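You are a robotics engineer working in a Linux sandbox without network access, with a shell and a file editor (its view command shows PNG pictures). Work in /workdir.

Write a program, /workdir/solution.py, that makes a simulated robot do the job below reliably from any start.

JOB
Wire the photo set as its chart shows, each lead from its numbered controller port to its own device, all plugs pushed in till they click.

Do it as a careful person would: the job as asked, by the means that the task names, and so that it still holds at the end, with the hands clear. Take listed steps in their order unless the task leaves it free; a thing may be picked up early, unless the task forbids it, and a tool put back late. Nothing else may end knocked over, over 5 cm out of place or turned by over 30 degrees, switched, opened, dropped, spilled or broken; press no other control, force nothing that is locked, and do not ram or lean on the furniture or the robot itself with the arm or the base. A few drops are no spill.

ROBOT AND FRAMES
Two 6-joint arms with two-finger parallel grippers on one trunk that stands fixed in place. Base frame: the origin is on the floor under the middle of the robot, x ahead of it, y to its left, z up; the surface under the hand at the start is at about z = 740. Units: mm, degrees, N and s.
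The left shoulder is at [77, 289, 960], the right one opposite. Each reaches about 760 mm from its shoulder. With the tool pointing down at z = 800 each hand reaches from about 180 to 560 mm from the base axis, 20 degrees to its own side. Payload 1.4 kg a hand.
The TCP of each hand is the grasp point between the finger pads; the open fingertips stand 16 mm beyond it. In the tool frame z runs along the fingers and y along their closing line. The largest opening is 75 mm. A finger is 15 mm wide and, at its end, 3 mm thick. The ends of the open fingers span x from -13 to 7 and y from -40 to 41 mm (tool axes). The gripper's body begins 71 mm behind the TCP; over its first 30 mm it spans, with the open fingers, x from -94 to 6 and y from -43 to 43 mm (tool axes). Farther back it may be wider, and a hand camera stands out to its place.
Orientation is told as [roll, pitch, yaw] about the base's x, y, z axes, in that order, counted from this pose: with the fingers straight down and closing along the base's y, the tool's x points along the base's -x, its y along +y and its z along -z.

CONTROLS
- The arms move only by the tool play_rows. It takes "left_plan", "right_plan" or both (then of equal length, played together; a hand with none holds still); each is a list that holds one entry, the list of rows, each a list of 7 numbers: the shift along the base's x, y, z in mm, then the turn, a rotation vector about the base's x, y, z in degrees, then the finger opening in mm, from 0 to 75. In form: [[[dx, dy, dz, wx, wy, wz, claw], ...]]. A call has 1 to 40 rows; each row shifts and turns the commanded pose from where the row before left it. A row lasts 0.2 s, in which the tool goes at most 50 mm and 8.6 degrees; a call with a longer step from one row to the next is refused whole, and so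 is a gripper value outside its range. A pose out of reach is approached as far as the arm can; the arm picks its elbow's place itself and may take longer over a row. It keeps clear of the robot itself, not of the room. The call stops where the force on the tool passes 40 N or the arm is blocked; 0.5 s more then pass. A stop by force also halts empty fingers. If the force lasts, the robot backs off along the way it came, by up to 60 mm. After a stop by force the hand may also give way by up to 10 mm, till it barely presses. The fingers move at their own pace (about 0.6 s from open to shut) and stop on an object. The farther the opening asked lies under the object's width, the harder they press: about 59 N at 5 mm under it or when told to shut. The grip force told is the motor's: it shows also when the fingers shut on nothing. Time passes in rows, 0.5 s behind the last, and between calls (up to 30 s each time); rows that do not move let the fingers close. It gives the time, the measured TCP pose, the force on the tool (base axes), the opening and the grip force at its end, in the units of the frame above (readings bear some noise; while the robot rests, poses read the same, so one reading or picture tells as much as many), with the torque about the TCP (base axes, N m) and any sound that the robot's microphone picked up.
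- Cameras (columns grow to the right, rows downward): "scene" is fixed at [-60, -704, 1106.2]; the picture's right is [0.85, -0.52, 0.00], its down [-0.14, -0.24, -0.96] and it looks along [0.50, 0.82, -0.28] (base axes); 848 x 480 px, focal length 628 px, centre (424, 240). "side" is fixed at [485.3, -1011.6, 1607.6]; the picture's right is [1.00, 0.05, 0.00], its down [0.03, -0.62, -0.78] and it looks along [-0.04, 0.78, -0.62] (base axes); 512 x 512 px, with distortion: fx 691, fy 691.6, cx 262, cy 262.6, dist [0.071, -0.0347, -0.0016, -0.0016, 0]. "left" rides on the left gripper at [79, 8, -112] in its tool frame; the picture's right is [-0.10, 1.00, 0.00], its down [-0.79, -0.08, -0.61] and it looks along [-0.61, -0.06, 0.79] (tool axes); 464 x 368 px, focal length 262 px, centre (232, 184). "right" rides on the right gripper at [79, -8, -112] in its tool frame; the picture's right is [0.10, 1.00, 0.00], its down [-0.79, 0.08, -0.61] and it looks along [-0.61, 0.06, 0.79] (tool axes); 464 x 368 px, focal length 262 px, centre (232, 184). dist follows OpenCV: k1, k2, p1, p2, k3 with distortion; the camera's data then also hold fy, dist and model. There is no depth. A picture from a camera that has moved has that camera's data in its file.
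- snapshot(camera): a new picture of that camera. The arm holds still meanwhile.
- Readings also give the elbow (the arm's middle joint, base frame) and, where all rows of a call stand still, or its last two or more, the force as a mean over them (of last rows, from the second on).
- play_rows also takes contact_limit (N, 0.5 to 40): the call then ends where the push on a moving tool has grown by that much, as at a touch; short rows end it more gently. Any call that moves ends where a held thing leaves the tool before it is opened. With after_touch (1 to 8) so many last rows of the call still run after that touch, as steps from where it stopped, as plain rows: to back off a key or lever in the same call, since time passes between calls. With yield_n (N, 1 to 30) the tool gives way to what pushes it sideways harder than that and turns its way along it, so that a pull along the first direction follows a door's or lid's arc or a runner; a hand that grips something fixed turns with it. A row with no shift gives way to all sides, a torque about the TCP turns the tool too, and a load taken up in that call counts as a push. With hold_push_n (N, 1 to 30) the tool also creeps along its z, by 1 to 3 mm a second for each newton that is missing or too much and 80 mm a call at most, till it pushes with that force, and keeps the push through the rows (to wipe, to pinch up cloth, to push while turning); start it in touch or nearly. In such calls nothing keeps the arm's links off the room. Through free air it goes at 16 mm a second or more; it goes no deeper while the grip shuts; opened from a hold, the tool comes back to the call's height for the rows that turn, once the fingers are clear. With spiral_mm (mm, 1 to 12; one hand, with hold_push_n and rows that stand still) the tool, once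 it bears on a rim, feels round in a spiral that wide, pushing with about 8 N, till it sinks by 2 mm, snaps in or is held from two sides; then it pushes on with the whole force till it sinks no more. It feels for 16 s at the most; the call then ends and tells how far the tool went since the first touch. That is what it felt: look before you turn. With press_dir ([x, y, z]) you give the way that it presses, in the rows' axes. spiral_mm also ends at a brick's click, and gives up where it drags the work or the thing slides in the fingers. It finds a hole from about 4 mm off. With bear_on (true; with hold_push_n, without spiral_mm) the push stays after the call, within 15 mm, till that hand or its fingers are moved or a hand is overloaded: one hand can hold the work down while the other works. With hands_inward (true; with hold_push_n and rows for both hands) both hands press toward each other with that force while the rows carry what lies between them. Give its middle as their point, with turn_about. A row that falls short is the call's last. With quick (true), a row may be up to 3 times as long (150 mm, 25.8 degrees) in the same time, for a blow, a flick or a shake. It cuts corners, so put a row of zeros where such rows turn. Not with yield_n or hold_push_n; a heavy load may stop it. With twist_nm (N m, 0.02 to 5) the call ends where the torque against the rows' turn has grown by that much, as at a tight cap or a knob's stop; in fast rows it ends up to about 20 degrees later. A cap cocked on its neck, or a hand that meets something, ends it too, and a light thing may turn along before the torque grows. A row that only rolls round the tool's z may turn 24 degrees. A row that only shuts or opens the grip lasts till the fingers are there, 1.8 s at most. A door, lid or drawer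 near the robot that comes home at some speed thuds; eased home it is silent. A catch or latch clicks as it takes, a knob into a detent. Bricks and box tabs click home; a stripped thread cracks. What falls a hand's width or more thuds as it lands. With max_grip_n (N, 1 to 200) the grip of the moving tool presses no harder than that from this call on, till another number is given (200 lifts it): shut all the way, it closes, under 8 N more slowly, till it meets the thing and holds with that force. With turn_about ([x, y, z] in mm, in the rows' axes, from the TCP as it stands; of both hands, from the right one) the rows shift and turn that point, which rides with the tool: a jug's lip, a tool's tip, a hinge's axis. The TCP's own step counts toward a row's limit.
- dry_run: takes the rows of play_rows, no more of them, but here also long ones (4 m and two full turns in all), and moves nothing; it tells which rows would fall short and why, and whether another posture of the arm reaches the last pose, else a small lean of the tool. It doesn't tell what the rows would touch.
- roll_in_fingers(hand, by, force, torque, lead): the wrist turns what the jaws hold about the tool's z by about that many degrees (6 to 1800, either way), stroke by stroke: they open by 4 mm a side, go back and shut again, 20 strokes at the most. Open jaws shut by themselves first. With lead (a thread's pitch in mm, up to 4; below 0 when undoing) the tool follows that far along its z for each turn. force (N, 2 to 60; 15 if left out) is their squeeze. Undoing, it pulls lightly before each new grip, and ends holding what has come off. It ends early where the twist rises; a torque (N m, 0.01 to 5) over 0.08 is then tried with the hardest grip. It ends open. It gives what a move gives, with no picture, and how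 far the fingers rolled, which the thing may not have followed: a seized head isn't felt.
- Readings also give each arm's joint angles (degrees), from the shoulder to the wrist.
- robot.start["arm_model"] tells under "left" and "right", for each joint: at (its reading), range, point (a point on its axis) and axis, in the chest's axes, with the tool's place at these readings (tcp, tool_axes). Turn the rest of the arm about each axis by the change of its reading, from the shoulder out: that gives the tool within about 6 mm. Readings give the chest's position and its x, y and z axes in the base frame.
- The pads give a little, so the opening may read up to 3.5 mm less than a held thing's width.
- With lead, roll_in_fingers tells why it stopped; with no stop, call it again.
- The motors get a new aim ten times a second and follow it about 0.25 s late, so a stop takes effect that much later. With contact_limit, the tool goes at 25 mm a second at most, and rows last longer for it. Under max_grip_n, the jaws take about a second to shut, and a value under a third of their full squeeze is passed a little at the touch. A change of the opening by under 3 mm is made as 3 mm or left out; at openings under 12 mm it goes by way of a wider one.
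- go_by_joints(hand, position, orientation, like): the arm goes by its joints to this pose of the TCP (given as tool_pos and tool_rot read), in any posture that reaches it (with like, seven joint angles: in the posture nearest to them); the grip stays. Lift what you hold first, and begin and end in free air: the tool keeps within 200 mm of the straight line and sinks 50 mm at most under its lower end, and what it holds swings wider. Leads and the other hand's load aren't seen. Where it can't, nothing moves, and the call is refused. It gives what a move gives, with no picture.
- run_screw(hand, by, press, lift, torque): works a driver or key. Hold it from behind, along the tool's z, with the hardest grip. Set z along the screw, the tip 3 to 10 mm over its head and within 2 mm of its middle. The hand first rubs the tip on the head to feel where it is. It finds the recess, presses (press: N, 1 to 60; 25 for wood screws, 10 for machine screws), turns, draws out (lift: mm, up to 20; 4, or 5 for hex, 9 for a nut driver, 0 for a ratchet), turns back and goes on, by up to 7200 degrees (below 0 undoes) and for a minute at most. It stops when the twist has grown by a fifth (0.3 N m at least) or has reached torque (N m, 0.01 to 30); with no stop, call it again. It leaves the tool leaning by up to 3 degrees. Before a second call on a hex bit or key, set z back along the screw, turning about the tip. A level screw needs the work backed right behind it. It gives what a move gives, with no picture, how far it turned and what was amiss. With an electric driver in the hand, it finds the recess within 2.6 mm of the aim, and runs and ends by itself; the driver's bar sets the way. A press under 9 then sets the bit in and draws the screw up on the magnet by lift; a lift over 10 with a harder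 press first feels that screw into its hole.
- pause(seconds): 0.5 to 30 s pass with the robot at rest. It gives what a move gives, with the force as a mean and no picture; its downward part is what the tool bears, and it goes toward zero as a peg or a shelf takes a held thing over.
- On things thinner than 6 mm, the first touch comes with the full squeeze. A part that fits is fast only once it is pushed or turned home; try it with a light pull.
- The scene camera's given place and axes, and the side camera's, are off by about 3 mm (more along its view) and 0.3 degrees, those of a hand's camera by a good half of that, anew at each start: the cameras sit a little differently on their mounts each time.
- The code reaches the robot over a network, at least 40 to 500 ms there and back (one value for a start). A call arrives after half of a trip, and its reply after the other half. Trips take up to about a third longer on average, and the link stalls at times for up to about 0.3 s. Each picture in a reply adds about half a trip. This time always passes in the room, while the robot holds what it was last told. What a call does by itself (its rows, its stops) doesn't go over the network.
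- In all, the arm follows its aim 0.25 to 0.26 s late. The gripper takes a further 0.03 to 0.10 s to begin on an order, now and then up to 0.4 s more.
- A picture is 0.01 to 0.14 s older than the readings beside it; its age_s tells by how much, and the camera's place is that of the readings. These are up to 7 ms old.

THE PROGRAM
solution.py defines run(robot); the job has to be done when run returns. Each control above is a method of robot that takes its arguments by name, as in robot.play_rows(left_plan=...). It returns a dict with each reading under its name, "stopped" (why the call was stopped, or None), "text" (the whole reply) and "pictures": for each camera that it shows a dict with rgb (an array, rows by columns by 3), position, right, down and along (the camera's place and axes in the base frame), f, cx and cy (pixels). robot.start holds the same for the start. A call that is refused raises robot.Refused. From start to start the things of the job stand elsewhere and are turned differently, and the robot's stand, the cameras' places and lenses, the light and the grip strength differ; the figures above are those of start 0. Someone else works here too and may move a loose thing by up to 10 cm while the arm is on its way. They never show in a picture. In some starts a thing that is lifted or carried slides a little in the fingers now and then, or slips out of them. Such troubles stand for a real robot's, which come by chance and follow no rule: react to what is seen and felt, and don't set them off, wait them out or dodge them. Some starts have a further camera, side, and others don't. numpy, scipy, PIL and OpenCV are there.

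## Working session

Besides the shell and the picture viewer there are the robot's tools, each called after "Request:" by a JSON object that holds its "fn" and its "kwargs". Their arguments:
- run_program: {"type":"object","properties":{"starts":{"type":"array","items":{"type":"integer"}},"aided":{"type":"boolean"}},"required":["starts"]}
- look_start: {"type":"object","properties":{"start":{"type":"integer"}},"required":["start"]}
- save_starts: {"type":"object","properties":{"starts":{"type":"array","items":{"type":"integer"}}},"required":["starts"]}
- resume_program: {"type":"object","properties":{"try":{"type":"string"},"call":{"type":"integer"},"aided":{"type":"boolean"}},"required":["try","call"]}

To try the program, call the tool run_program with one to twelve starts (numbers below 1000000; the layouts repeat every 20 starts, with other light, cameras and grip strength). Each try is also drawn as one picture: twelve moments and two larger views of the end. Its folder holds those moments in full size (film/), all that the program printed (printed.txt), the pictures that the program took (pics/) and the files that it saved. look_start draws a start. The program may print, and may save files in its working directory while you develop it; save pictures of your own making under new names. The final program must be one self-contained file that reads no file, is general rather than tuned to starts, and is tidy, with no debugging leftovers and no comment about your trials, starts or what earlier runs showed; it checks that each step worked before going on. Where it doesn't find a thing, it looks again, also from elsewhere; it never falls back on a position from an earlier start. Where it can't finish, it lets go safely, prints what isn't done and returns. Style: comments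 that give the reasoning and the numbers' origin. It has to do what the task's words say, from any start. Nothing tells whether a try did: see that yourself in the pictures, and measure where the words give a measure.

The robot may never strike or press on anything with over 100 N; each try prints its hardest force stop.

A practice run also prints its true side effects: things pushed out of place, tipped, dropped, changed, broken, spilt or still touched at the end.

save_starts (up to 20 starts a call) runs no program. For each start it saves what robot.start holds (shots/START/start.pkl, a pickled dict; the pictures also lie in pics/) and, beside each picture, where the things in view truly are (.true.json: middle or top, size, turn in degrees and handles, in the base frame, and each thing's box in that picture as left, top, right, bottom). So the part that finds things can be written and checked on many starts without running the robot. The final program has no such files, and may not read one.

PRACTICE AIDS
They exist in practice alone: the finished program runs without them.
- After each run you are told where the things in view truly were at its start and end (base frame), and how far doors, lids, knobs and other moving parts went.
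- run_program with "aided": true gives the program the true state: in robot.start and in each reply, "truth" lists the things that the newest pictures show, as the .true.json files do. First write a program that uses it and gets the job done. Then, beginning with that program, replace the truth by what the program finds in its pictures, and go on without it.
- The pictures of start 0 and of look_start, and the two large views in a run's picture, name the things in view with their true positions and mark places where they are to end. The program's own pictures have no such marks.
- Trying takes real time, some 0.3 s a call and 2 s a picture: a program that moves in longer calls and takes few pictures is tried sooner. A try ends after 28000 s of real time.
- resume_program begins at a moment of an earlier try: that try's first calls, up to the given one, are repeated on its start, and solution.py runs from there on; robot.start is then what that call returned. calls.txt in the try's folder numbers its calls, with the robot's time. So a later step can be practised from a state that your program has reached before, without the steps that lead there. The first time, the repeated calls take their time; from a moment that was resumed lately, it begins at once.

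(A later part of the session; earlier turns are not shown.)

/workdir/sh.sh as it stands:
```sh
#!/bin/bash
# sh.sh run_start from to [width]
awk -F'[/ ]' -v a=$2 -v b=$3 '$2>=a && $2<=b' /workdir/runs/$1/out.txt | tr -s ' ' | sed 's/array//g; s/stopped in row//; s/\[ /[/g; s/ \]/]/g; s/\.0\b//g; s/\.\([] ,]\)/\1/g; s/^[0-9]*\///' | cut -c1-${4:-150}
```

```bash
cd /workdir; ./sh.sh 020_start117 160 230 130 | grep -vE " look |SWEEP|^[0-9]* move" | head -30; ./sh.sh 020_start117 371 420 150 | grep -vE " look |SWEEP|^[0-9]* move";  grep -E " look " runs/020_start118/out.txt | awk '{split($1,a,"/"); if(a[2]>245&&a[2]<445) printf "%s%s ",a[2],$2}'; echo; grep -E " look " runs/020_start117/out.txt | awk '{split($1,a,"/"); if(a[2]>365&&a[2]<425) printf "%s%s ",a[2],$2}'
```

```text
160 cal [0.96, 0.88, 0.88, 1, 0.82, 0.78, 0.91] [1130, 1133, 1129, 1129, 1127, 1133, 1130]
160 SURVEY left [-0.2 0.3 -0.1 1.6 -0 -1.4] [0.2 0 -0 0.2 0.2 0.1] [535 -29.5 740.6] {'yellow': [-84, 189], 'red': [-106, -29], 'b
161 travel left [-85 198.6 125 -80 0 0] 0 54 miss [-0.7 1.5 2.1 0 0 0.1] 
162 found yellow [([-86, 186], -125, 0.82, ([-86, 185, 6, -124, 0])), ([-51, 163], -125, 0.75, ([-51, 162, 6, -124, 0]))]
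163 travel left [-85.8 186.2 40.8 -109.3 0 35] 0 19.27 miss [0.1 0.8 -0.4 0 -0.1 -0.4] 
164 close yellow [-84.7 189.3 5.8] -125.83 0 0.82 [-86 185 6 -124 0]
168 GRIP 10.6 48.7 [-82.3 188.4 6.9 -109.4 0.2 35]
170 held yellow 1.5 34.97 1 1 [-6 -0.4 5.7 1.4 0 34.9]
177 travel left [-57 76 56.5 0 0 35] 0 22.17 miss [0.8 1.3 1.3 1 -0.2 0.1] 
178 held yellow 1.5 34.97 1 1 [-4.9 -0.1 6.1 0.6 0 35.4]
181 TOUCH port 1 0 [-8 -3.3 10]
183 PUSH 7 [-5.1 1.7 -6.8] [0.1 -0.5 -1.1] [0.8, -3.8, -4] 10.2 
184 STRAIGHTEN [-5.2 1.7 -6.1] 
185 STRAIGHTEN [-5.2 1.8 -5.6] 
186 STRAIGHTEN [-5.2 2.1 -4.8] 
187 PUSH 12 [-4.5 3.9 -7.8] [-0.3 0.2 -1.8] [-4.9, -3.8, -3.4] 10.2 
188 STRAIGHTEN [-3.5 1.8 -6.3] 
189 STRAIGHTEN [-3.7 2.1 -6] 
190 STRAIGHTEN [-3.5 2.4 -5.5] 
191 PUSH 16 [-3 4 -7.8] [0.3 -0.1 -1.3] [-4.5, -4.1, -3.7] 10.2 
192 STRAIGHTEN [-1.8 1.9 -6.3] 
193 STRAIGHTEN [-1.9 2.3 -6.1] 
194 STRAIGHTEN [-2.1 2.3 -5.7] 
195 PUSH 20 [-1.8 3.9 -7.6] [0.3 0.2 -1.1] [-1.2, -5.4, -3.4] 10.2 
196 STRAIGHTEN [-0.2 2.6 -6.1] 
197 STRAIGHTEN [-0.6 2.5 -5.9] 
198 STRAIGHTEN [-0.7 2.6 -5.4] 
199 PUSH 23 [-0.9 3.9 -7.1] [0.3 0.1 -1] [-0.4, -7, -2.7] 10.2 
200 STRAIGHTEN [0.3 2.6 -5.7] 
201 STRAIGHTEN [0.1 2.5 -5.4] 
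371 RESULT blue port 3 True
373 travel right [-207 -191.3 125 80 0 0] 0 22.79 miss [-1.3 -1.5 1.4 0 -0.1 -0.2] 
374 found blue [([-178, -183], 18, 0.8, ([-178, -183, 6, 17, 0]))]
375 travel right [-178.1 -183 40.8 17.7 0 35] 0 54 miss [-3 -1.4 -1.9 -0 0.1 -0.5] 
376 close blue [-177.9 -181.9 5.8] 19.33 0 0.67 [-178 -183 6 17 0]
380 GRIP 9.2 54.7 [-166.9 -177.2 12.3 19.5 0.3 38.2]
384 travel right [-178.1 -193 125 80 0 0] 0 54 miss [-1.5 -0.9 0.1 0.1 0.3 -0.1] 
385 found blue [([-156, -177], -27, 0.78, ([-157, -177, 6, -26, 0])), ([-278, -25], 102, 0.48, ([-157, -177, 6, -26, 0]))]
386 travel right [-156.3 -177.2 40.8 -27.3 0 35] 0 54 miss [-0.7 0.8 -0.7 0.5 -0.1 -0.4] 
387 close blue [-157 -176.3 5.8] -27.33 0 0.7 [-157 -177 6 -26 0]
391 GRIP 10.6 49.9 [-157 -175.4 6.7 -26.4 -0.1 34.8]
393 held blue 1.5 34.84 1 1 [0.1 -0.6 2.7 1 2 34.8]
395 SNAG [8.4 -59.4 -8.2] [-90.1 -252.5 66.7 -1.2 39.4 32.7]
396 travel right [-57 -358 56.9 0 40 34.8] 0 22.66 miss [-35.4 117.8 16.2 0.9 2.2 -2] FAILED
401 travel right [-157 -176.3 60.8 -27.3 0 35] 0 50.71 miss [-4.1 -7.7 -0.9 -1.4 -1.6 0.3] 
404 STOPPED  3 (right hand): the force on the tool passed its limit at 40 N (the reading [5.7, -1.8, -7.1]
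404 SNAG [-5.2 -17 52.3] [-151.1 -159.2 167.9 -26.2 2.7 55.7]
405 travel right [-157 -176.3 220 -27.3 0 65] 0 54 miss [6 17 -52.9 1.2 2.6 -9.4] FAILED
407 SNAG [3.8 -54.5 18.3] [-132.9 -188.4 170.7 -7.3 10.6 54.8]
408 travel right [-100 -355 220 0 0 65] 0 54 miss [-35.4 180.4 -50.6 -4.5 13 -10.9] FAILED
411 SNAG [-10.8 -60.4 -12.6] [-98.2 -249.5 78.2 7.4 13.6 43.2]
412 travel right [-100 -355 30.8 0 0 35] 0 48.99 miss [1.5 117.3 50.2 9.7 15.8 8.8] FAILED
415 RESULT blue main light False
417 travel right [-100 -365 125 80 0 0] 0 35.9 miss [0.9 -1.1 -2.8 -0.2 0.3 -0.2] 
418 found blue [([-79, -203], -28, 0.89, ([-77, -204, 6, -28, 0]))]
419 travel right [-78.5 -202.6 40.8 -28.2 0 35] 0 27.85 miss [0.6 0.6 2.1 0.3 0.2 -0.2] 
420 close blue [-76.5 -203.1 5.8] -28.17 0 0.65 [-77 -204 6 -28 0]
251#43 253#44 259#45 267#46 279#47 281#48 283#49 285#50 287#51 289#52 291#53 297#54 331#55 333#56 339#57 365#58 367#59 373#60 378#61 386#62 418#63 442#64 
374#55 376#56 385#57 387#58 393#59 418#60 420#61 
```

```bash
cd /workdir; ls; wc -l src/*; cat build.py
```

```text
__pycache__
an1.py
an10.py
an2.py
an3.py
an4.py
an5.py
an6.py
an7.py
an8.py
an9.py
armk.py
ba.py
ba11.pkl
ba12.pkl
ba3.pkl
ba6.pkl
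build.py
cal1.py
ch.py
ch2.py
ch3.py
ch4.py
charts.pkl
cl.py
cr.py
crop.py
dev.py
dp.py
dr.py
ed.py
edge.py
exp.py
geo.py
grip6.pkl
held.py
hs.py
kin.py
lay.pkl
lays.pkl
lays.py
lib.py
mini.py
mont.py
o.sh
old
pf.py
pf2.py
pics
pk.py
plot.py
prep.py
ps.py
pv.py
refit.py
refit2.py
runs
se.py
sh.sh
shots
show.py
sol.py
solution.py
src
start0
summ.py
sw.py
sw2.py
t1.py
t10.py
t11.py
t12.py
t13.py
t14.pkl
t14.py
t15.pkl
t15.py
t16.py
t17.py
t18.py
t19.py
t2.py
t20.py
t21.py
t22.py
t23.py
t24.py
t25.py
t26.py
t27.py
t28.py
t3.out
t3.pkl
t3.py
t4.py
t5.py
t6.py
t7.py
t8.py
t9.pkl
t9.py
view
views.pkl
vv.py
  225 src/1_geometry.py
  281 src/2_vision.py
  406 src/3_arm.py
  559 src/4_hand.py
  107 src/5_chart.py
   55 src/6_run.py
 1633 total
"""build.py [final]: joins src/*.py; dev build keeps the trace lines"""
import glob,sys,re
s=''.join(open(f).read() for f in sorted(glob.glob('/workdir/src/*.py')))
open('/workdir/sol.py','w').write(s.replace('\nX, Y, Z = np.eye(3)','import sys; sys.path.insert(0,"/workdir"); from dev import trace, true_plug, true_held, peek\nX, Y, Z = np.eye(3)',1))
if sys.argv[1:]==['final']:
    open('/workdir/solution.py','w').write(''.join(l for l in s.splitlines(True) if not l.strip().startswith('trace(')))
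else:
    open('/workdir/solution.py','w').write(open('/workdir/sol.py').read()+'\n_run=run\ndef run(robot):\n    import dev\n'+''.join('    '+a+'\n' for a in sys.argv[1:])+'    dev.main(_run,robot)\n')
```

```bash
cd /workdir; cat src/1_geometry* src/2_vision*
```

```text
"""Wires the photo set: five leads, each from its controller port to its device.

The set is bolted down as one row of boxes, so it serves as the yardstick: it is found in
the fixed cameras, and each arm then calibrates itself on it with its hand camera.  Every
plug is picked off the table with the hand leaning back, felt into its socket, and rocked
home under a growing push till it clicks.

Units: mm, degrees, N.  Unless said otherwise, places are in the set's frame: the base's
axes, with the origin on the table under port 3, on the line of the boxes' front faces.
"""
import functools
import itertools
from collections import namedtuple

import cv2
import numpy as np
from scipy.linalg import block_diag

X, Y, Z = np.eye(3)


def turn(vector):
    """Rotation matrix of a rotation vector in degrees."""
    return cv2.Rodrigues(np.radians(np.asarray(vector, float)))[0]


def turn_of(matrix):
    return np.degrees(cv2.Rodrigues(matrix)[0].ravel())


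def unit(vectors):
    return vectors / (np.linalg.norm(vectors, axis=-1, keepdims=True) + 1e-9)


def tidy(matrix):
    """The rotation nearest to a matrix of rounded axes."""
    u, _, v = np.linalg.svd(np.asarray(matrix, float))
    return u @ v


def grid(*ranges):
    return np.stack(np.meshgrid(*ranges, indexing="ij"), -1).reshape(-1, len(ranges))


def span(half, step):
    """Even steps from -half to half, zero among them."""
    return np.arange(-round(half / step), round(half / step) + 1) * float(step)


def wrap(angle):
    return (angle + 180) % 360 - 180


# ---------------------------------------------------------------------------- the set
# Its sizes were measured by fitting boxes to calibrated pictures; good to about 1 mm.

TABLE_HEIGHT = 740.0
Box = namedtuple("Box", "middle axes half pale")


def box(middle, size, roll=0, yaw=0, pale=False):
    return Box(np.array(middle, float), turn(yaw * Z) @ turn(roll * X), np.array(size) / 2, pale)


# Boxes with clean outlines: the cameras are calibrated on these.
LANDMARKS = [
    box((34, 345, 29.4), (68, 68, 56)),                          # foot of the back light
    box((61.3, 200, 29.4), (122.6, 124, 54.5), pale=True),       # turntable
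    box((39, 0, 29.4), (78, 198, 56)),                           # controller
    box((28.7, -160, 29.4), (57.4, 61, 54.5), pale=True),        # timer
    box((34, -255, 29.4), (68, 64, 56)),                         # foot of the camera
    box((34, -355, 29.4), (68, 68, 56)),                         # foot of the main light
    box((38.5, 338, 177.2), (98, 15.5, 68), 12, -15),            # head of the back light
    box((38.5, -348, 177.2), (98, 15.5, 68), -12, 10),           # head of the main light
    box((46.3, -263, 120.7), (81, 31, 52.6)),                    # body of the camera
]
OBSTACLES = LANDMARKS + [
    box((48, -230, 120.7), (42, 36, 42)),                        # lens
    box((62, 200, 63), (112, 112, 16)),                          # platter
    box((35, 345, 100), (12, 12, 90)),                           # the three stems
    box((35, -355, 100), (12, 12, 90)),
    box((35, -255, 76), (16, 16, 40)),
]

# The wide sockets take barrel plugs (10 mm pin), the narrow ones jack plugs (14 mm pin).
Socket = namedtuple("Socket", "y wide pale")
SOCKETS = {
    "port 1": Socket(80, True, False),
    "port 2": Socket(40, True, False),
    "port 3": Socket(0, True, False),
    "port 4": Socket(-40, False, False),
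    "port 5": Socket(-80, False, False),
    "back light": Socket(345, True, False),
    "turntable": Socket(200, True, True),
    "timer": Socket(-160, False, True),
    "camera": Socket(-255, False, False),
    "main light": Socket(-355, True, False),
}
SOCKET_HEIGHT = 30.0


def mouth(name):
    return np.array([0, SOCKETS[name].y, SOCKET_HEIGHT])


# A plug's body is a cylinder; a plug is told by this cylinder's middle and by its axis,
# which points to the pin.  Behind the body come 10 mm of strain relief.
PLUG_RADIUS, PLUG_HALF = 5.75, 13.0
SEATED = {name: box(mouth(name) - 20 * X, (40, 12, 12)) for name in SOCKETS}
Plug = namedtuple("Plug", "middle axis score")

# The leads' colours as (log red/green, log blue/green), counted from the table's colour,
# which takes out the light's and the camera's cast.
COLOURS = {
    "yellow": (0.03, -0.69),
    "red": (0.86, 0.20),
    "blue": (-0.41, 0.70),
    "green": (-0.53, -0.17),
    "white": (-0.11, 0.27),
}


def distance_to(points, body):
    """Distance of points from a box; below zero inside it."""
    beyond = np.abs((points - body.middle) @ body.axes) - body.half
    return np.linalg.norm(np.maximum(beyond, 0), axis=-1) + np.minimum(beyond.max(-1), 0)


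def behind_set(points, eye):
    """Which points the set hides from an eye.  The boxes are shrunk by their edge radius,
    so that they do not hide their own outlines."""
    hidden = np.zeros(len(points), bool)
    for body in OBSTACLES:
        start, ray = (eye - body.middle) @ body.axes, (points - eye) @ body.axes + 1e-9
        one, two = (2.5 - body.half - start) / ray, (body.half - 2.5 - start) / ray
        enter, leave = np.minimum(one, two).max(1), np.maximum(one, two).min(1)
        hidden |= (enter < leave) & (enter < 0.995) & (leave > 0)
    return hidden


def set_outline(eye, step=5.0, radius=2.5):
    """The set's outline as seen from an eye: points, outward normals, tangents, paleness."""
    parts = []
    for body in LANDMARKS:
        local_eye = (eye - body.middle) @ body.axes
        for along, signs in itertools.product(range(3), itertools.product((-1, 1), repeat=2)):
            corner = np.insert(np.array(signs, float), along, 0)
            tangent, core = np.eye(3)[along], corner * (body.half - radius)
            normal = unit(np.cross(local_eye - core, tangent))
            normal *= np.sign(normal @ corner)
            if (normal * corner).min() < 0:      # this rounded edge is not on the outline
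                continue
            reach = body.half[along] - radius - 1
            run = np.linspace(-reach, reach, max(2, int(2 * reach / step)))[:, None]
            points = (core + radius * normal + run * tangent) @ body.axes.T + body.middle
            rest = np.r_[body.axes @ normal, body.axes @ tangent, body.pale]
            parts.append(np.c_[points, np.tile(rest, (len(run), 1))])
    rows = np.concatenate(parts)
    rows = rows[~behind_set(rows[:, :3], eye)]
    return rows[:, :3], rows[:, 3:6], rows[:, 6:9], rows[:, 9] > 0


# --------------------------------------------------------------------------- the hand
# A pose is (x, y, z, yaw, roll, tilt): the place of GRIP, the way the hand faces, its lean
# to the side, and its lean back from fingers straight down.

DOWN = np.diag([-1.0, 1.0, -1.0])
# Where a lying plug's axis passes between the pads when the leaning fingertips are on the
# table (tool axes).
GRIP = np.array([-3.0, 0.0, 14.9])
# Cuts through a finger, taken from its outline in pictures: tool z, front x, thickness.
FINGER = [(17, -7, 3), (0, -19, 5), (-14, -35, 8.5), (-31, -55, 15.5), (-42, -75, 20),
          (-48, -98, 23), (-57, -98, 24)]
# The rest of the hand as (low corner, high corner): slide, motor, wrist, camera, its stalk.
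PALM = [((-98, -43, -85), (6, 43, -57)), ((-95, -30, -108), (-17, 30, -85)),
        ((-78, -34, -200), (-12, 34, -108)), ((70, -22, -136), (100, 22, -106)),
        ((-12, -12, -127), (70, 12, -115))]


def attitude(yaw, roll, tilt):
    return turn(yaw * Z) @ turn(roll * X) @ turn(-tilt * Y) @ DOWN


def angles_of(rotation):
    m = rotation @ DOWN
    return np.degrees([np.arctan2(-m[0, 1], m[1, 1]), np.arcsin(m[2, 1]),
                       np.arctan2(m[2, 0], m[2, 2])])


def held_axis(tilt):
    """The axis of a held plug that is level when the hand leans back by tilt (tool axes)."""
    return attitude(0, 0, tilt).T @ X


def hand_pieces(gap):
    """The hand as convex pieces of 2 x 2 x 2 corners in tool axes, fingers first."""
    pieces = []
    for side in (-1, 1):
        cuts = [[[(x, side * (gap / 2 + y), z) for y in (0, thick)] for x in (front, 5)]
                for z, front, thick in FINGER]
        pieces += [np.array(pair, float) for pair in zip(cuts, cuts[1:])]
    return pieces + [grid(*zip(low, high)).reshape(2, 2, 2, 3) for low, high in PALM]


@functools.cache
def hand_skin(gap):
    """Points at most 8 mm apart all over the hand, counted from GRIP."""
    points = []
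    for corners in hand_pieces(gap):
        counts = [int(np.linalg.norm(np.diff(corners, axis=k), axis=-1).max() / 8) + 2
                  for k in range(3)]
        mix = grid(*[np.linspace(0, 1, n) for n in counts])
        mix = mix[((mix == 0) | (mix == 1)).any(1)]
        weights = np.stack([1 - mix, mix], -1)
        points.append(np.einsum("ni,nj,nk,ijkx->nx", *weights.transpose(1, 0, 2), corners))
    return np.concatenate(points) - GRIP


def clearance(points, bodies):
    """Least distance between some points and some boxes; 100 stands for far."""
    middle = points.mean(0)
    near = [body for body in bodies if distance_to(middle, body) < 250]
    return min([distance_to(points, body).min() for body in near] + [100.0])


# ----------------------------------------------------------------------------- vision

FIXED_CAMERAS = ("scene", "side")                # the second is not always there


def sample(image, pixels):
    """Bilinear values of an image at any array of pixel places."""
    flat = np.nan_to_num(pixels).reshape(-1, 2).astype(np.float32)
    rows = np.pad(flat, ((0, 1024 - len(flat) % 1024), (0, 0))).reshape(-1, 1024, 2)
    values = cv2.remap(image, rows, None, cv2.INTER_LINEAR, borderMode=cv2.BORDER_REPLICATE)
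    shape = image.shape[2:]
    return values.reshape((-1,) + shape)[:len(flat)].reshape(pixels.shape[:-1] + shape)


def ramp(values, low, high):
    return np.clip((values - low) / (high - low), 0, 1)


class View:
    """A picture and the place of its camera."""

    def __init__(self, picture):
        self.place = np.array(picture["position"], float)
        self.axes = tidy([picture["right"], picture["down"], picture["along"]])
        self.focal = np.array([picture["f"], picture.get("fy", picture["f"])])
        self.centre = np.array([picture["cx"], picture["cy"]]) - 0.5
        self.dist = picture.get("dist")
        # In logarithms a shadow shifts the brightness and leaves the colour alone.  The
        # added 12 and 4 grey levels keep the grain of dark parts small.
        smooth = cv2.GaussianBlur(np.asarray(picture["rgb"], np.float32), (0, 0), 0.7)
        logs, finer = np.log(smooth + 12), np.log(smooth + 4)
        self.tone = np.dstack([logs.mean(2), logs[..., 0] - logs[..., 2]])   # light, warmth
        self.hue = np.dstack([finer[..., 0] - finer[..., 1], finer[..., 2] - finer[..., 1],
                              finer[..., 1]])
        self.free = np.ones(smooth.shape[:2], np.float32)
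        self.free[[0, 1, -2, -1]] = self.free[:, [0, 1, -2, -1]] = 0

    def pixels(self, local):
        """Pixel places of points in the camera's axes; far off for those out of its view."""
        flat = local[..., :2] / np.maximum(local[..., 2:], 1)
        square = (flat ** 2).sum(-1, keepdims=True)
        if self.dist is not None:
            k1, k2, p1, p2, k3 = self.dist
            flat = (flat * (1 + square * (k1 + square * (k2 + square * k3))
                            + 2 * (flat @ [p2, p1])[..., None]) + square * [p2, p1])
        return np.where((square < 2) & (local[..., 2:] > 20),
                        flat * self.focal + self.centre, -1e3)

    def project(self, points):
        return self.pixels((points - self.place) @ self.axes.T)

    def shows(self, pixels):
        return sample(self.free, pixels) > 0.99

    def cover(self, pieces, margin):
        """Marks convex things, given by their corners, as being in the way."""
        mask = np.zeros(self.free.shape, np.uint8)
        for corners in pieces:
            local = (corners.reshape(-1, 3) - self.place) @ self.axes.T
            pixels = local[:, :2] / np.maximum(local[:, 2:], 10) * self.focal + self.centre
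            cv2.fillConvexPoly(mask, cv2.convexHull(pixels.round().astype(np.int32)), 1)
        self.free[cv2.dilate(mask, np.ones((2 * margin + 1,) * 2, np.uint8)) > 0] = 0

    def across(self, points, normals, tangents):
        """Pixel places of outline points, and the outline's outward direction there."""
        pixels = self.project(points)
        side = unit(self.project(points + tangents) - pixels) @ [[0, 1], [-1, 0]]
        outward = ((self.project(points + normals) - pixels) * side).sum(-1, keepdims=True)
        return pixels, side * np.sign(outward)

    # ---- the set

    def edge_votes(self, pixels, sides):
        """For each set of outline pixels, how many lie on an edge of the right direction.
        Edges of over 3 % contrast count alike, so that print does not outvote outlines."""
        blurred = cv2.GaussianBlur(self.tone * np.float32([1, 2.5]), (0, 0), 1.8)
        gx, gy = (cv2.Sobel(blurred, cv2.CV_32F, *order) / 8 for order in ((1, 0), (0, 1)))
        xx, xy, yy = (gx * gx).sum(2), (gx * gy).sum(2), (gy * gy).sum(2)
        field = np.dstack([xx - yy, 2 * xy]) * (self.free / (xx + yy + 0.017 ** 2))[..., None]
        doubled = np.c_[sides[:, 0] ** 2 - sides[:, 1] ** 2, 2 * sides[:, 0] * sides[:, 1]]
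        return np.concatenate([(sample(field, part) * doubled).sum((1, 2)) for part in pixels])

    def edge_matches(self, reach):
        """The set's outline against the picture, looked for within reach pixels.
        Gives points, pixel directions, misses in pixels and weights."""
        points, normals, tangents, pale = set_outline(self.place)
        pixels, sides = self.across(points, normals, tangents)
        keep = self.shows(pixels + 3 * sides) & self.shows(pixels - 3 * sides)
        points, pixels, sides, pale = points[keep], pixels[keep], sides[keep], pale[keep]
        steps = span(reach + 1, 0.5)
        profile = sample(self.tone, pixels[:, None] + sides[:, None] * steps[:, None])
        light, warmth = (profile[:, 2:] - profile[:, :-2]).transpose(2, 0, 1)
        # Going outward, the picture gets lighter at a dark box, and warmer (wood) at both.
        rise = np.where(pale[:, None], 2.5 * warmth + 0.4 * np.abs(light), light + warmth)
        steps, inner = steps[2:-2], rise[:, 1:-1]
        peaks = (inner >= rise[:, :-2]) & (inner >= rise[:, 2:])
        liked = peaks * np.sqrt(np.maximum(inner, 0)) * np.exp(-0.5 * (steps / reach) ** 2)
        best, each = liked.argmax(1), np.arange(len(points))
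        before, top, after = (rise[each, best + k] for k in range(3))
        shift = np.clip((before - after) / np.minimum(before - 2 * top + after, -1e-6), -1, 1)
        weight = ramp(top, 0.025, 0.12) * peaks[each, best]
        return points, sides, steps[best] + shift / 4, weight

    def ring_matches(self):
        """Like edge_matches, for the empty sockets within 300 mm (farther ones blur away).
        On dark boxes they show as light rings, on pale boxes as dark dots."""
        found = []
        patch = grid(span(10.5, 0.5), span(10.5, 0.5)).reshape(43, 43, 2) @ [Y, Z]
        radii = np.linalg.norm(patch[10:-10, 10:-10], axis=-1)
        for name, socket in SOCKETS.items():
            point, ray = mouth(name), mouth(name) - self.place
            pixel = self.project(point)
            if np.linalg.norm(ray) > 300 or unit(ray)[0] < 0.45 or not self.shows(pixel):
                continue
            if socket.pale:
                shape = ramp(radii - (3.1 if socket.wide else 2.1), -0.8, 0.8)
            else:
                shape = np.exp(-((radii - (3.7 if socket.wide else 2.9)) / 0.9) ** 2)
            seen = sample(self.tone, self.project(point + patch))[..., 0]
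            likeness = cv2.matchTemplate(seen, shape.astype(np.float32), cv2.TM_CCOEFF_NORMED)
            i, j = np.unravel_index(likeness.argmax(), likeness.shape)
            if likeness[i, j] > 0.55 and 0 < min(i, j) and max(i, j) < len(likeness) - 1:
                top = np.maximum(likeness[i - 1:i + 2, j - 1:j + 2] - 0.7 * likeness[i, j], 0)
                place = (patch[i + 10:i + 13, j + 10:j + 13] * top[..., None]).sum((0, 1))
                miss = self.project(point + place / top.sum()) - pixel
                found += [np.r_[point, side, miss @ side, 1] for side in np.eye(2)]
        rows = np.array(found).reshape(-1, 7)
        return rows[:, :3], rows[:, 3:5], rows[:, 5], rows[:, 6]

    def match_set(self, reach):
        """Normal equations for a shift and turn of the camera that would lay the set onto
        the picture, and the counts of outline points that fit and that are in view."""
        edges = self.edge_matches(reach)
        # Points of one edge share their errors: about eight of them tell as much as a ring.
        groups = [(*edges[:3], edges[3] / 8)] + [self.ring_matches()] * (reach <= 6)
        points, sides, miss, weight = (np.concatenate(part) for part in zip(*groups))
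        slope = np.stack([((self.project(points + 0.1 * axis) - self.project(points))
                           * sides).sum(1) * 10 for axis in (X, Y, Z)], 1)
        rows = -np.c_[slope, np.radians(np.cross(points - self.place, slope))]
        # A match is good to 0.4 px in the picture and 0.5 mm in the model.
        variance = 0.4 ** 2 + 0.5 ** 2 * (slope ** 2).sum(1)
        weight = weight / variance / (1 + miss ** 2 / (2 * variance + (reach / 3) ** 2)) ** 2
        fitting = (edges[3] * (np.abs(edges[2]) < 1.2)).sum()
        return rows.T @ (rows * weight[:, None]), rows.T @ (weight * miss), fitting, len(edges[0])

    # ---- the plugs

    def table_hue(self):
        """The table's colour and brightness in this picture, or None if it hardly shows."""
        pixels = self.project(grid(np.arange(-230, -10, 6.0), span(500, 6), [0.0]))
        pixels = pixels[self.shows(pixels)]
        return np.median(sample(self.hue, pixels), 0) if len(pixels) > 100 else None

    def likeness(self, colour, table):
        """Per pixel, from 0 to 1: how much it looks like a lead of that colour."""
        hue, aim = self.hue - table.astype(np.float32), np.float32(COLOURS[colour])
        along = hue[..., :2] @ aim / (aim @ aim)
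        aside = np.linalg.norm(hue[..., :2] - along[..., None] * aim, axis=-1)
        like = ramp(along, 0.25, 0.75) * ramp(aside - 0.25 * np.linalg.norm(aim), 0.2, 0.05)
        if colour == "white":
            # Black things are as neutral as white ones, and blue is "whiter than white".
            like *= ramp(hue[..., 2], -1.1, -0.5)
            like *= 1 - cv2.dilate(ramp(along, 1.7, 2.1), np.ones((5, 5), np.uint8))
        return like.astype(np.float32)

    def plug_outline(self, middle, axis, shifts, width):
        """For each shift of a plug, places width pixels inside and outside its outline."""
        eye = self.place - middle
        side = unit(np.cross(axis, eye))
        up, front = np.cross(side, axis), np.sign(eye @ axis)
        rows = [np.r_[a * axis + sign * radius * side, sign * side, axis] for sign in (-1, 1)
                for a, radius in [(a, PLUG_RADIUS) for a in span(11, 2.75)]
                + [(-16, 3.3), (-19, 2.9), (-22, 2.5)]]
        # Of each end, half the rim is outline; the strain relief hides the rear one's middle.
        for end, angles in ((1, span(60, 15)), (-1, (-65, -55, -45, 45, 55, 65))):
            for c, s in zip(np.cos(np.radians(angles)), np.sin(np.radians(angles))):
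                radial = -end * front * c * up + s * side
                rows.append(np.r_[end * (PLUG_HALF - 0.3) * axis + (PLUG_RADIUS - 0.4) * radial,
                                  end * axis, np.cross(axis, radial)])
        points, normals, tangents = np.split(np.array(rows), 3, axis=1)
        sides = width * self.across(middle + points, normals, tangents)[1]
        pixels = self.project(middle + points + shifts[:, None])
        return pixels - sides, pixels + sides

    def plug_scores(self, like, middle, axis, shifts, width):
        """From 0 to 1 for each shift: how well a plug's outline parts its colour from the rest."""
        inner, outer = self.plug_outline(middle, axis, shifts, width)
        return ((sample(like, inner) - sample(like, outer)) * sample(self.free, inner)).mean(1)

    def fit_lying(self, like, plug, reach, swing):
        """The best fit of a plug on the table within reach mm and swing degrees of a guess."""
        best = plug
        for reach, swing in ((reach, swing), (reach / 5, swing / 3), (0.6, 1.5)):
            guess, best = best, None
            shifts = grid(span(reach, reach / 6), span(reach, reach / 6), [0.0])
            scale = self.focal[0] / np.linalg.norm(guess.middle - self.place)
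            for angle in span(swing, swing / 3):
                axis = turn(angle * Z) @ guess.axis
                width = np.clip(reach * scale / 5, 1.3, 3.0)
                scores = self.plug_scores(like, guess.middle, axis, shifts, width)
                if best is None or scores.max() > best.score:
                    best = Plug(guess.middle + shifts[scores.argmax()], axis, scores.max())
        return best

    def fit_pitch(self, like, plug):
        """A lying plug may point up or down, on a cable or by its own cable's twist; its middle
        is then higher.  Seen slantwise that changes its length.  It has to show clearly."""
        best, sight = plug, self.place - plug.middle
        for pitch in np.radians(span(25, 5)):
            axis = np.cos(pitch) * plug.axis + np.sin(pitch) * Z
            middle = plug.middle + sight * 15 * abs(np.sin(pitch)) / sight[2]
            shifts = grid(span(7, 0.7), span(1.2, 0.6)) @ [plug.axis, np.cross(Z, plug.axis)]
            scores = self.plug_scores(like, middle, axis, shifts, 1.3)
            if scores.max() > max(best.score, plug.score + 0.08):
                best = Plug(middle + shifts[scores.argmax()], axis, scores.max())
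        return best

    def find_lying(self, like):
        """All plugs of a colour that lie on the table, the clearest first.  Beyond 480 mm, or
        from less than 25 degrees above the table, they are too small to be trusted."""
        spots = grid(np.arange(-360.0, -12, 2), span(560, 2), [PLUG_RADIUS])
        pixels, ranges = self.project(spots), np.linalg.norm(spots - self.place, axis=1)
        keep = (ranges < min(480, self.place[2] / 0.42)) & (sample(like * self.free, pixels) > 0.4)
        spots, pixels, scale = spots[keep], pixels[keep], self.focal[0] / ranges[keep]
        # Only a plug is thick enough to fill a ring of 4.5 mm radius, from any side.
        ring = np.array([turn(angle * Z)[:2, 0] for angle in range(0, 360, 30)])
        around = [sample(like, pixels[:, None] + radius * scale[:, None, None] * ring).mean(1)
                  for radius in (4.5, 12)]
        thick, plugs = around[0] * (around[1] < 0.6), []
        while len(spots) and thick.max() > 0.55 and len(plugs) < 6:
            spot, fits = spots[thick.argmax()], []
            for angle in range(0, 360, 15):
                axis = turn(angle * Z) @ X
                shifts = grid(span(12, 2), span(3, 1.5)) @ [axis, np.cross(Z, axis)]
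                scores = self.plug_scores(like, spot, axis, shifts, 2.0)
                fits.append(Plug(spot + shifts[scores.argmax()], axis, scores.max()))
            best = max(fits, key=lambda plug: plug.score + 0.4 * self.tail(like, plug))
            plugs.append(self.fit_lying(like, best, 3, 12))
            for done, radius in ((spot, 8), (plugs[-1].middle - 3 * plugs[-1].axis, 20)):
                thick[np.linalg.norm(spots - done, axis=1) < radius] = 0
        plugs.sort(key=lambda plug: -plug.score)
        return [plug for k, plug in enumerate(plugs)
                if all(np.linalg.norm(plug.middle - other.middle) > 14 for other in plugs[:k])]

    def tail(self, like, plug):
        """From 0 to 1: how surely a cable leaves the plug's rear end, farther than a pin."""
        ways = np.array([turn(angle * Z) @ plug.axis for angle in span(25, 2.5)])
        points = plug.middle - np.arange(24, 50, 3.0)[:, None, None] * ways
        return sample(like * self.free, self.project(points)).max(1).mean()

    def fit_seated(self, like, name):
        """How far a plug stands out of a socket (0 when home), and the score of that fit."""
        shifts = grid(np.arange(-14, 3.1, 0.5), span(3.5, 0.5), [0.0])
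        fits = []
        for angle in span(9, 3):
            axis = turn(angle * Z) @ X
            scores = self.plug_scores(like, mouth(name) - PLUG_HALF * axis, axis, shifts, 1.5)
            fits.append((-shifts[scores.argmax(), 0], scores.max()))
        return max(fits, key=lambda fit: fit[1])

    def held_share(self, like, frame, tilt):
        """From 0 to 1: how much of a colour shows where a held plug's rear end has to be."""
        axis, side = frame[1] @ held_axis(tilt), frame[1] @ Y
        points = frame[0] + grid([-13.0, -17, -21], span(2, 2)) @ [axis, side]
        shifts = grid(span(6, 1), span(2, 1)) @ [np.cross(axis, side), side]
        return sample(like, self.project(points + shifts[:, None])).mean(1).max()


def locate_set(pictures):
    """The set's origin in the base frame: the place on the table where its outline gathers
    most votes in the fixed cameras.  It stands square to the robot and within its reach."""
    places = grid(np.arange(420, 640, 3.0), span(240, 3), [TABLE_HEIGHT])
    guess, votes = places.mean(0), 0
    for view in (View(pictures[name]) for name in FIXED_CAMERAS if name in pictures):
        points, normals, tangents, _ = set_outline(view.place - guess, step=8)
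        sides = view.across(points + guess, normals, tangents)[1]
        votes = votes + view.edge_votes((view.project(points + part[:, None])
                                         for part in np.array_split(places, 12)), sides)
    return places[votes.argmax()]
```

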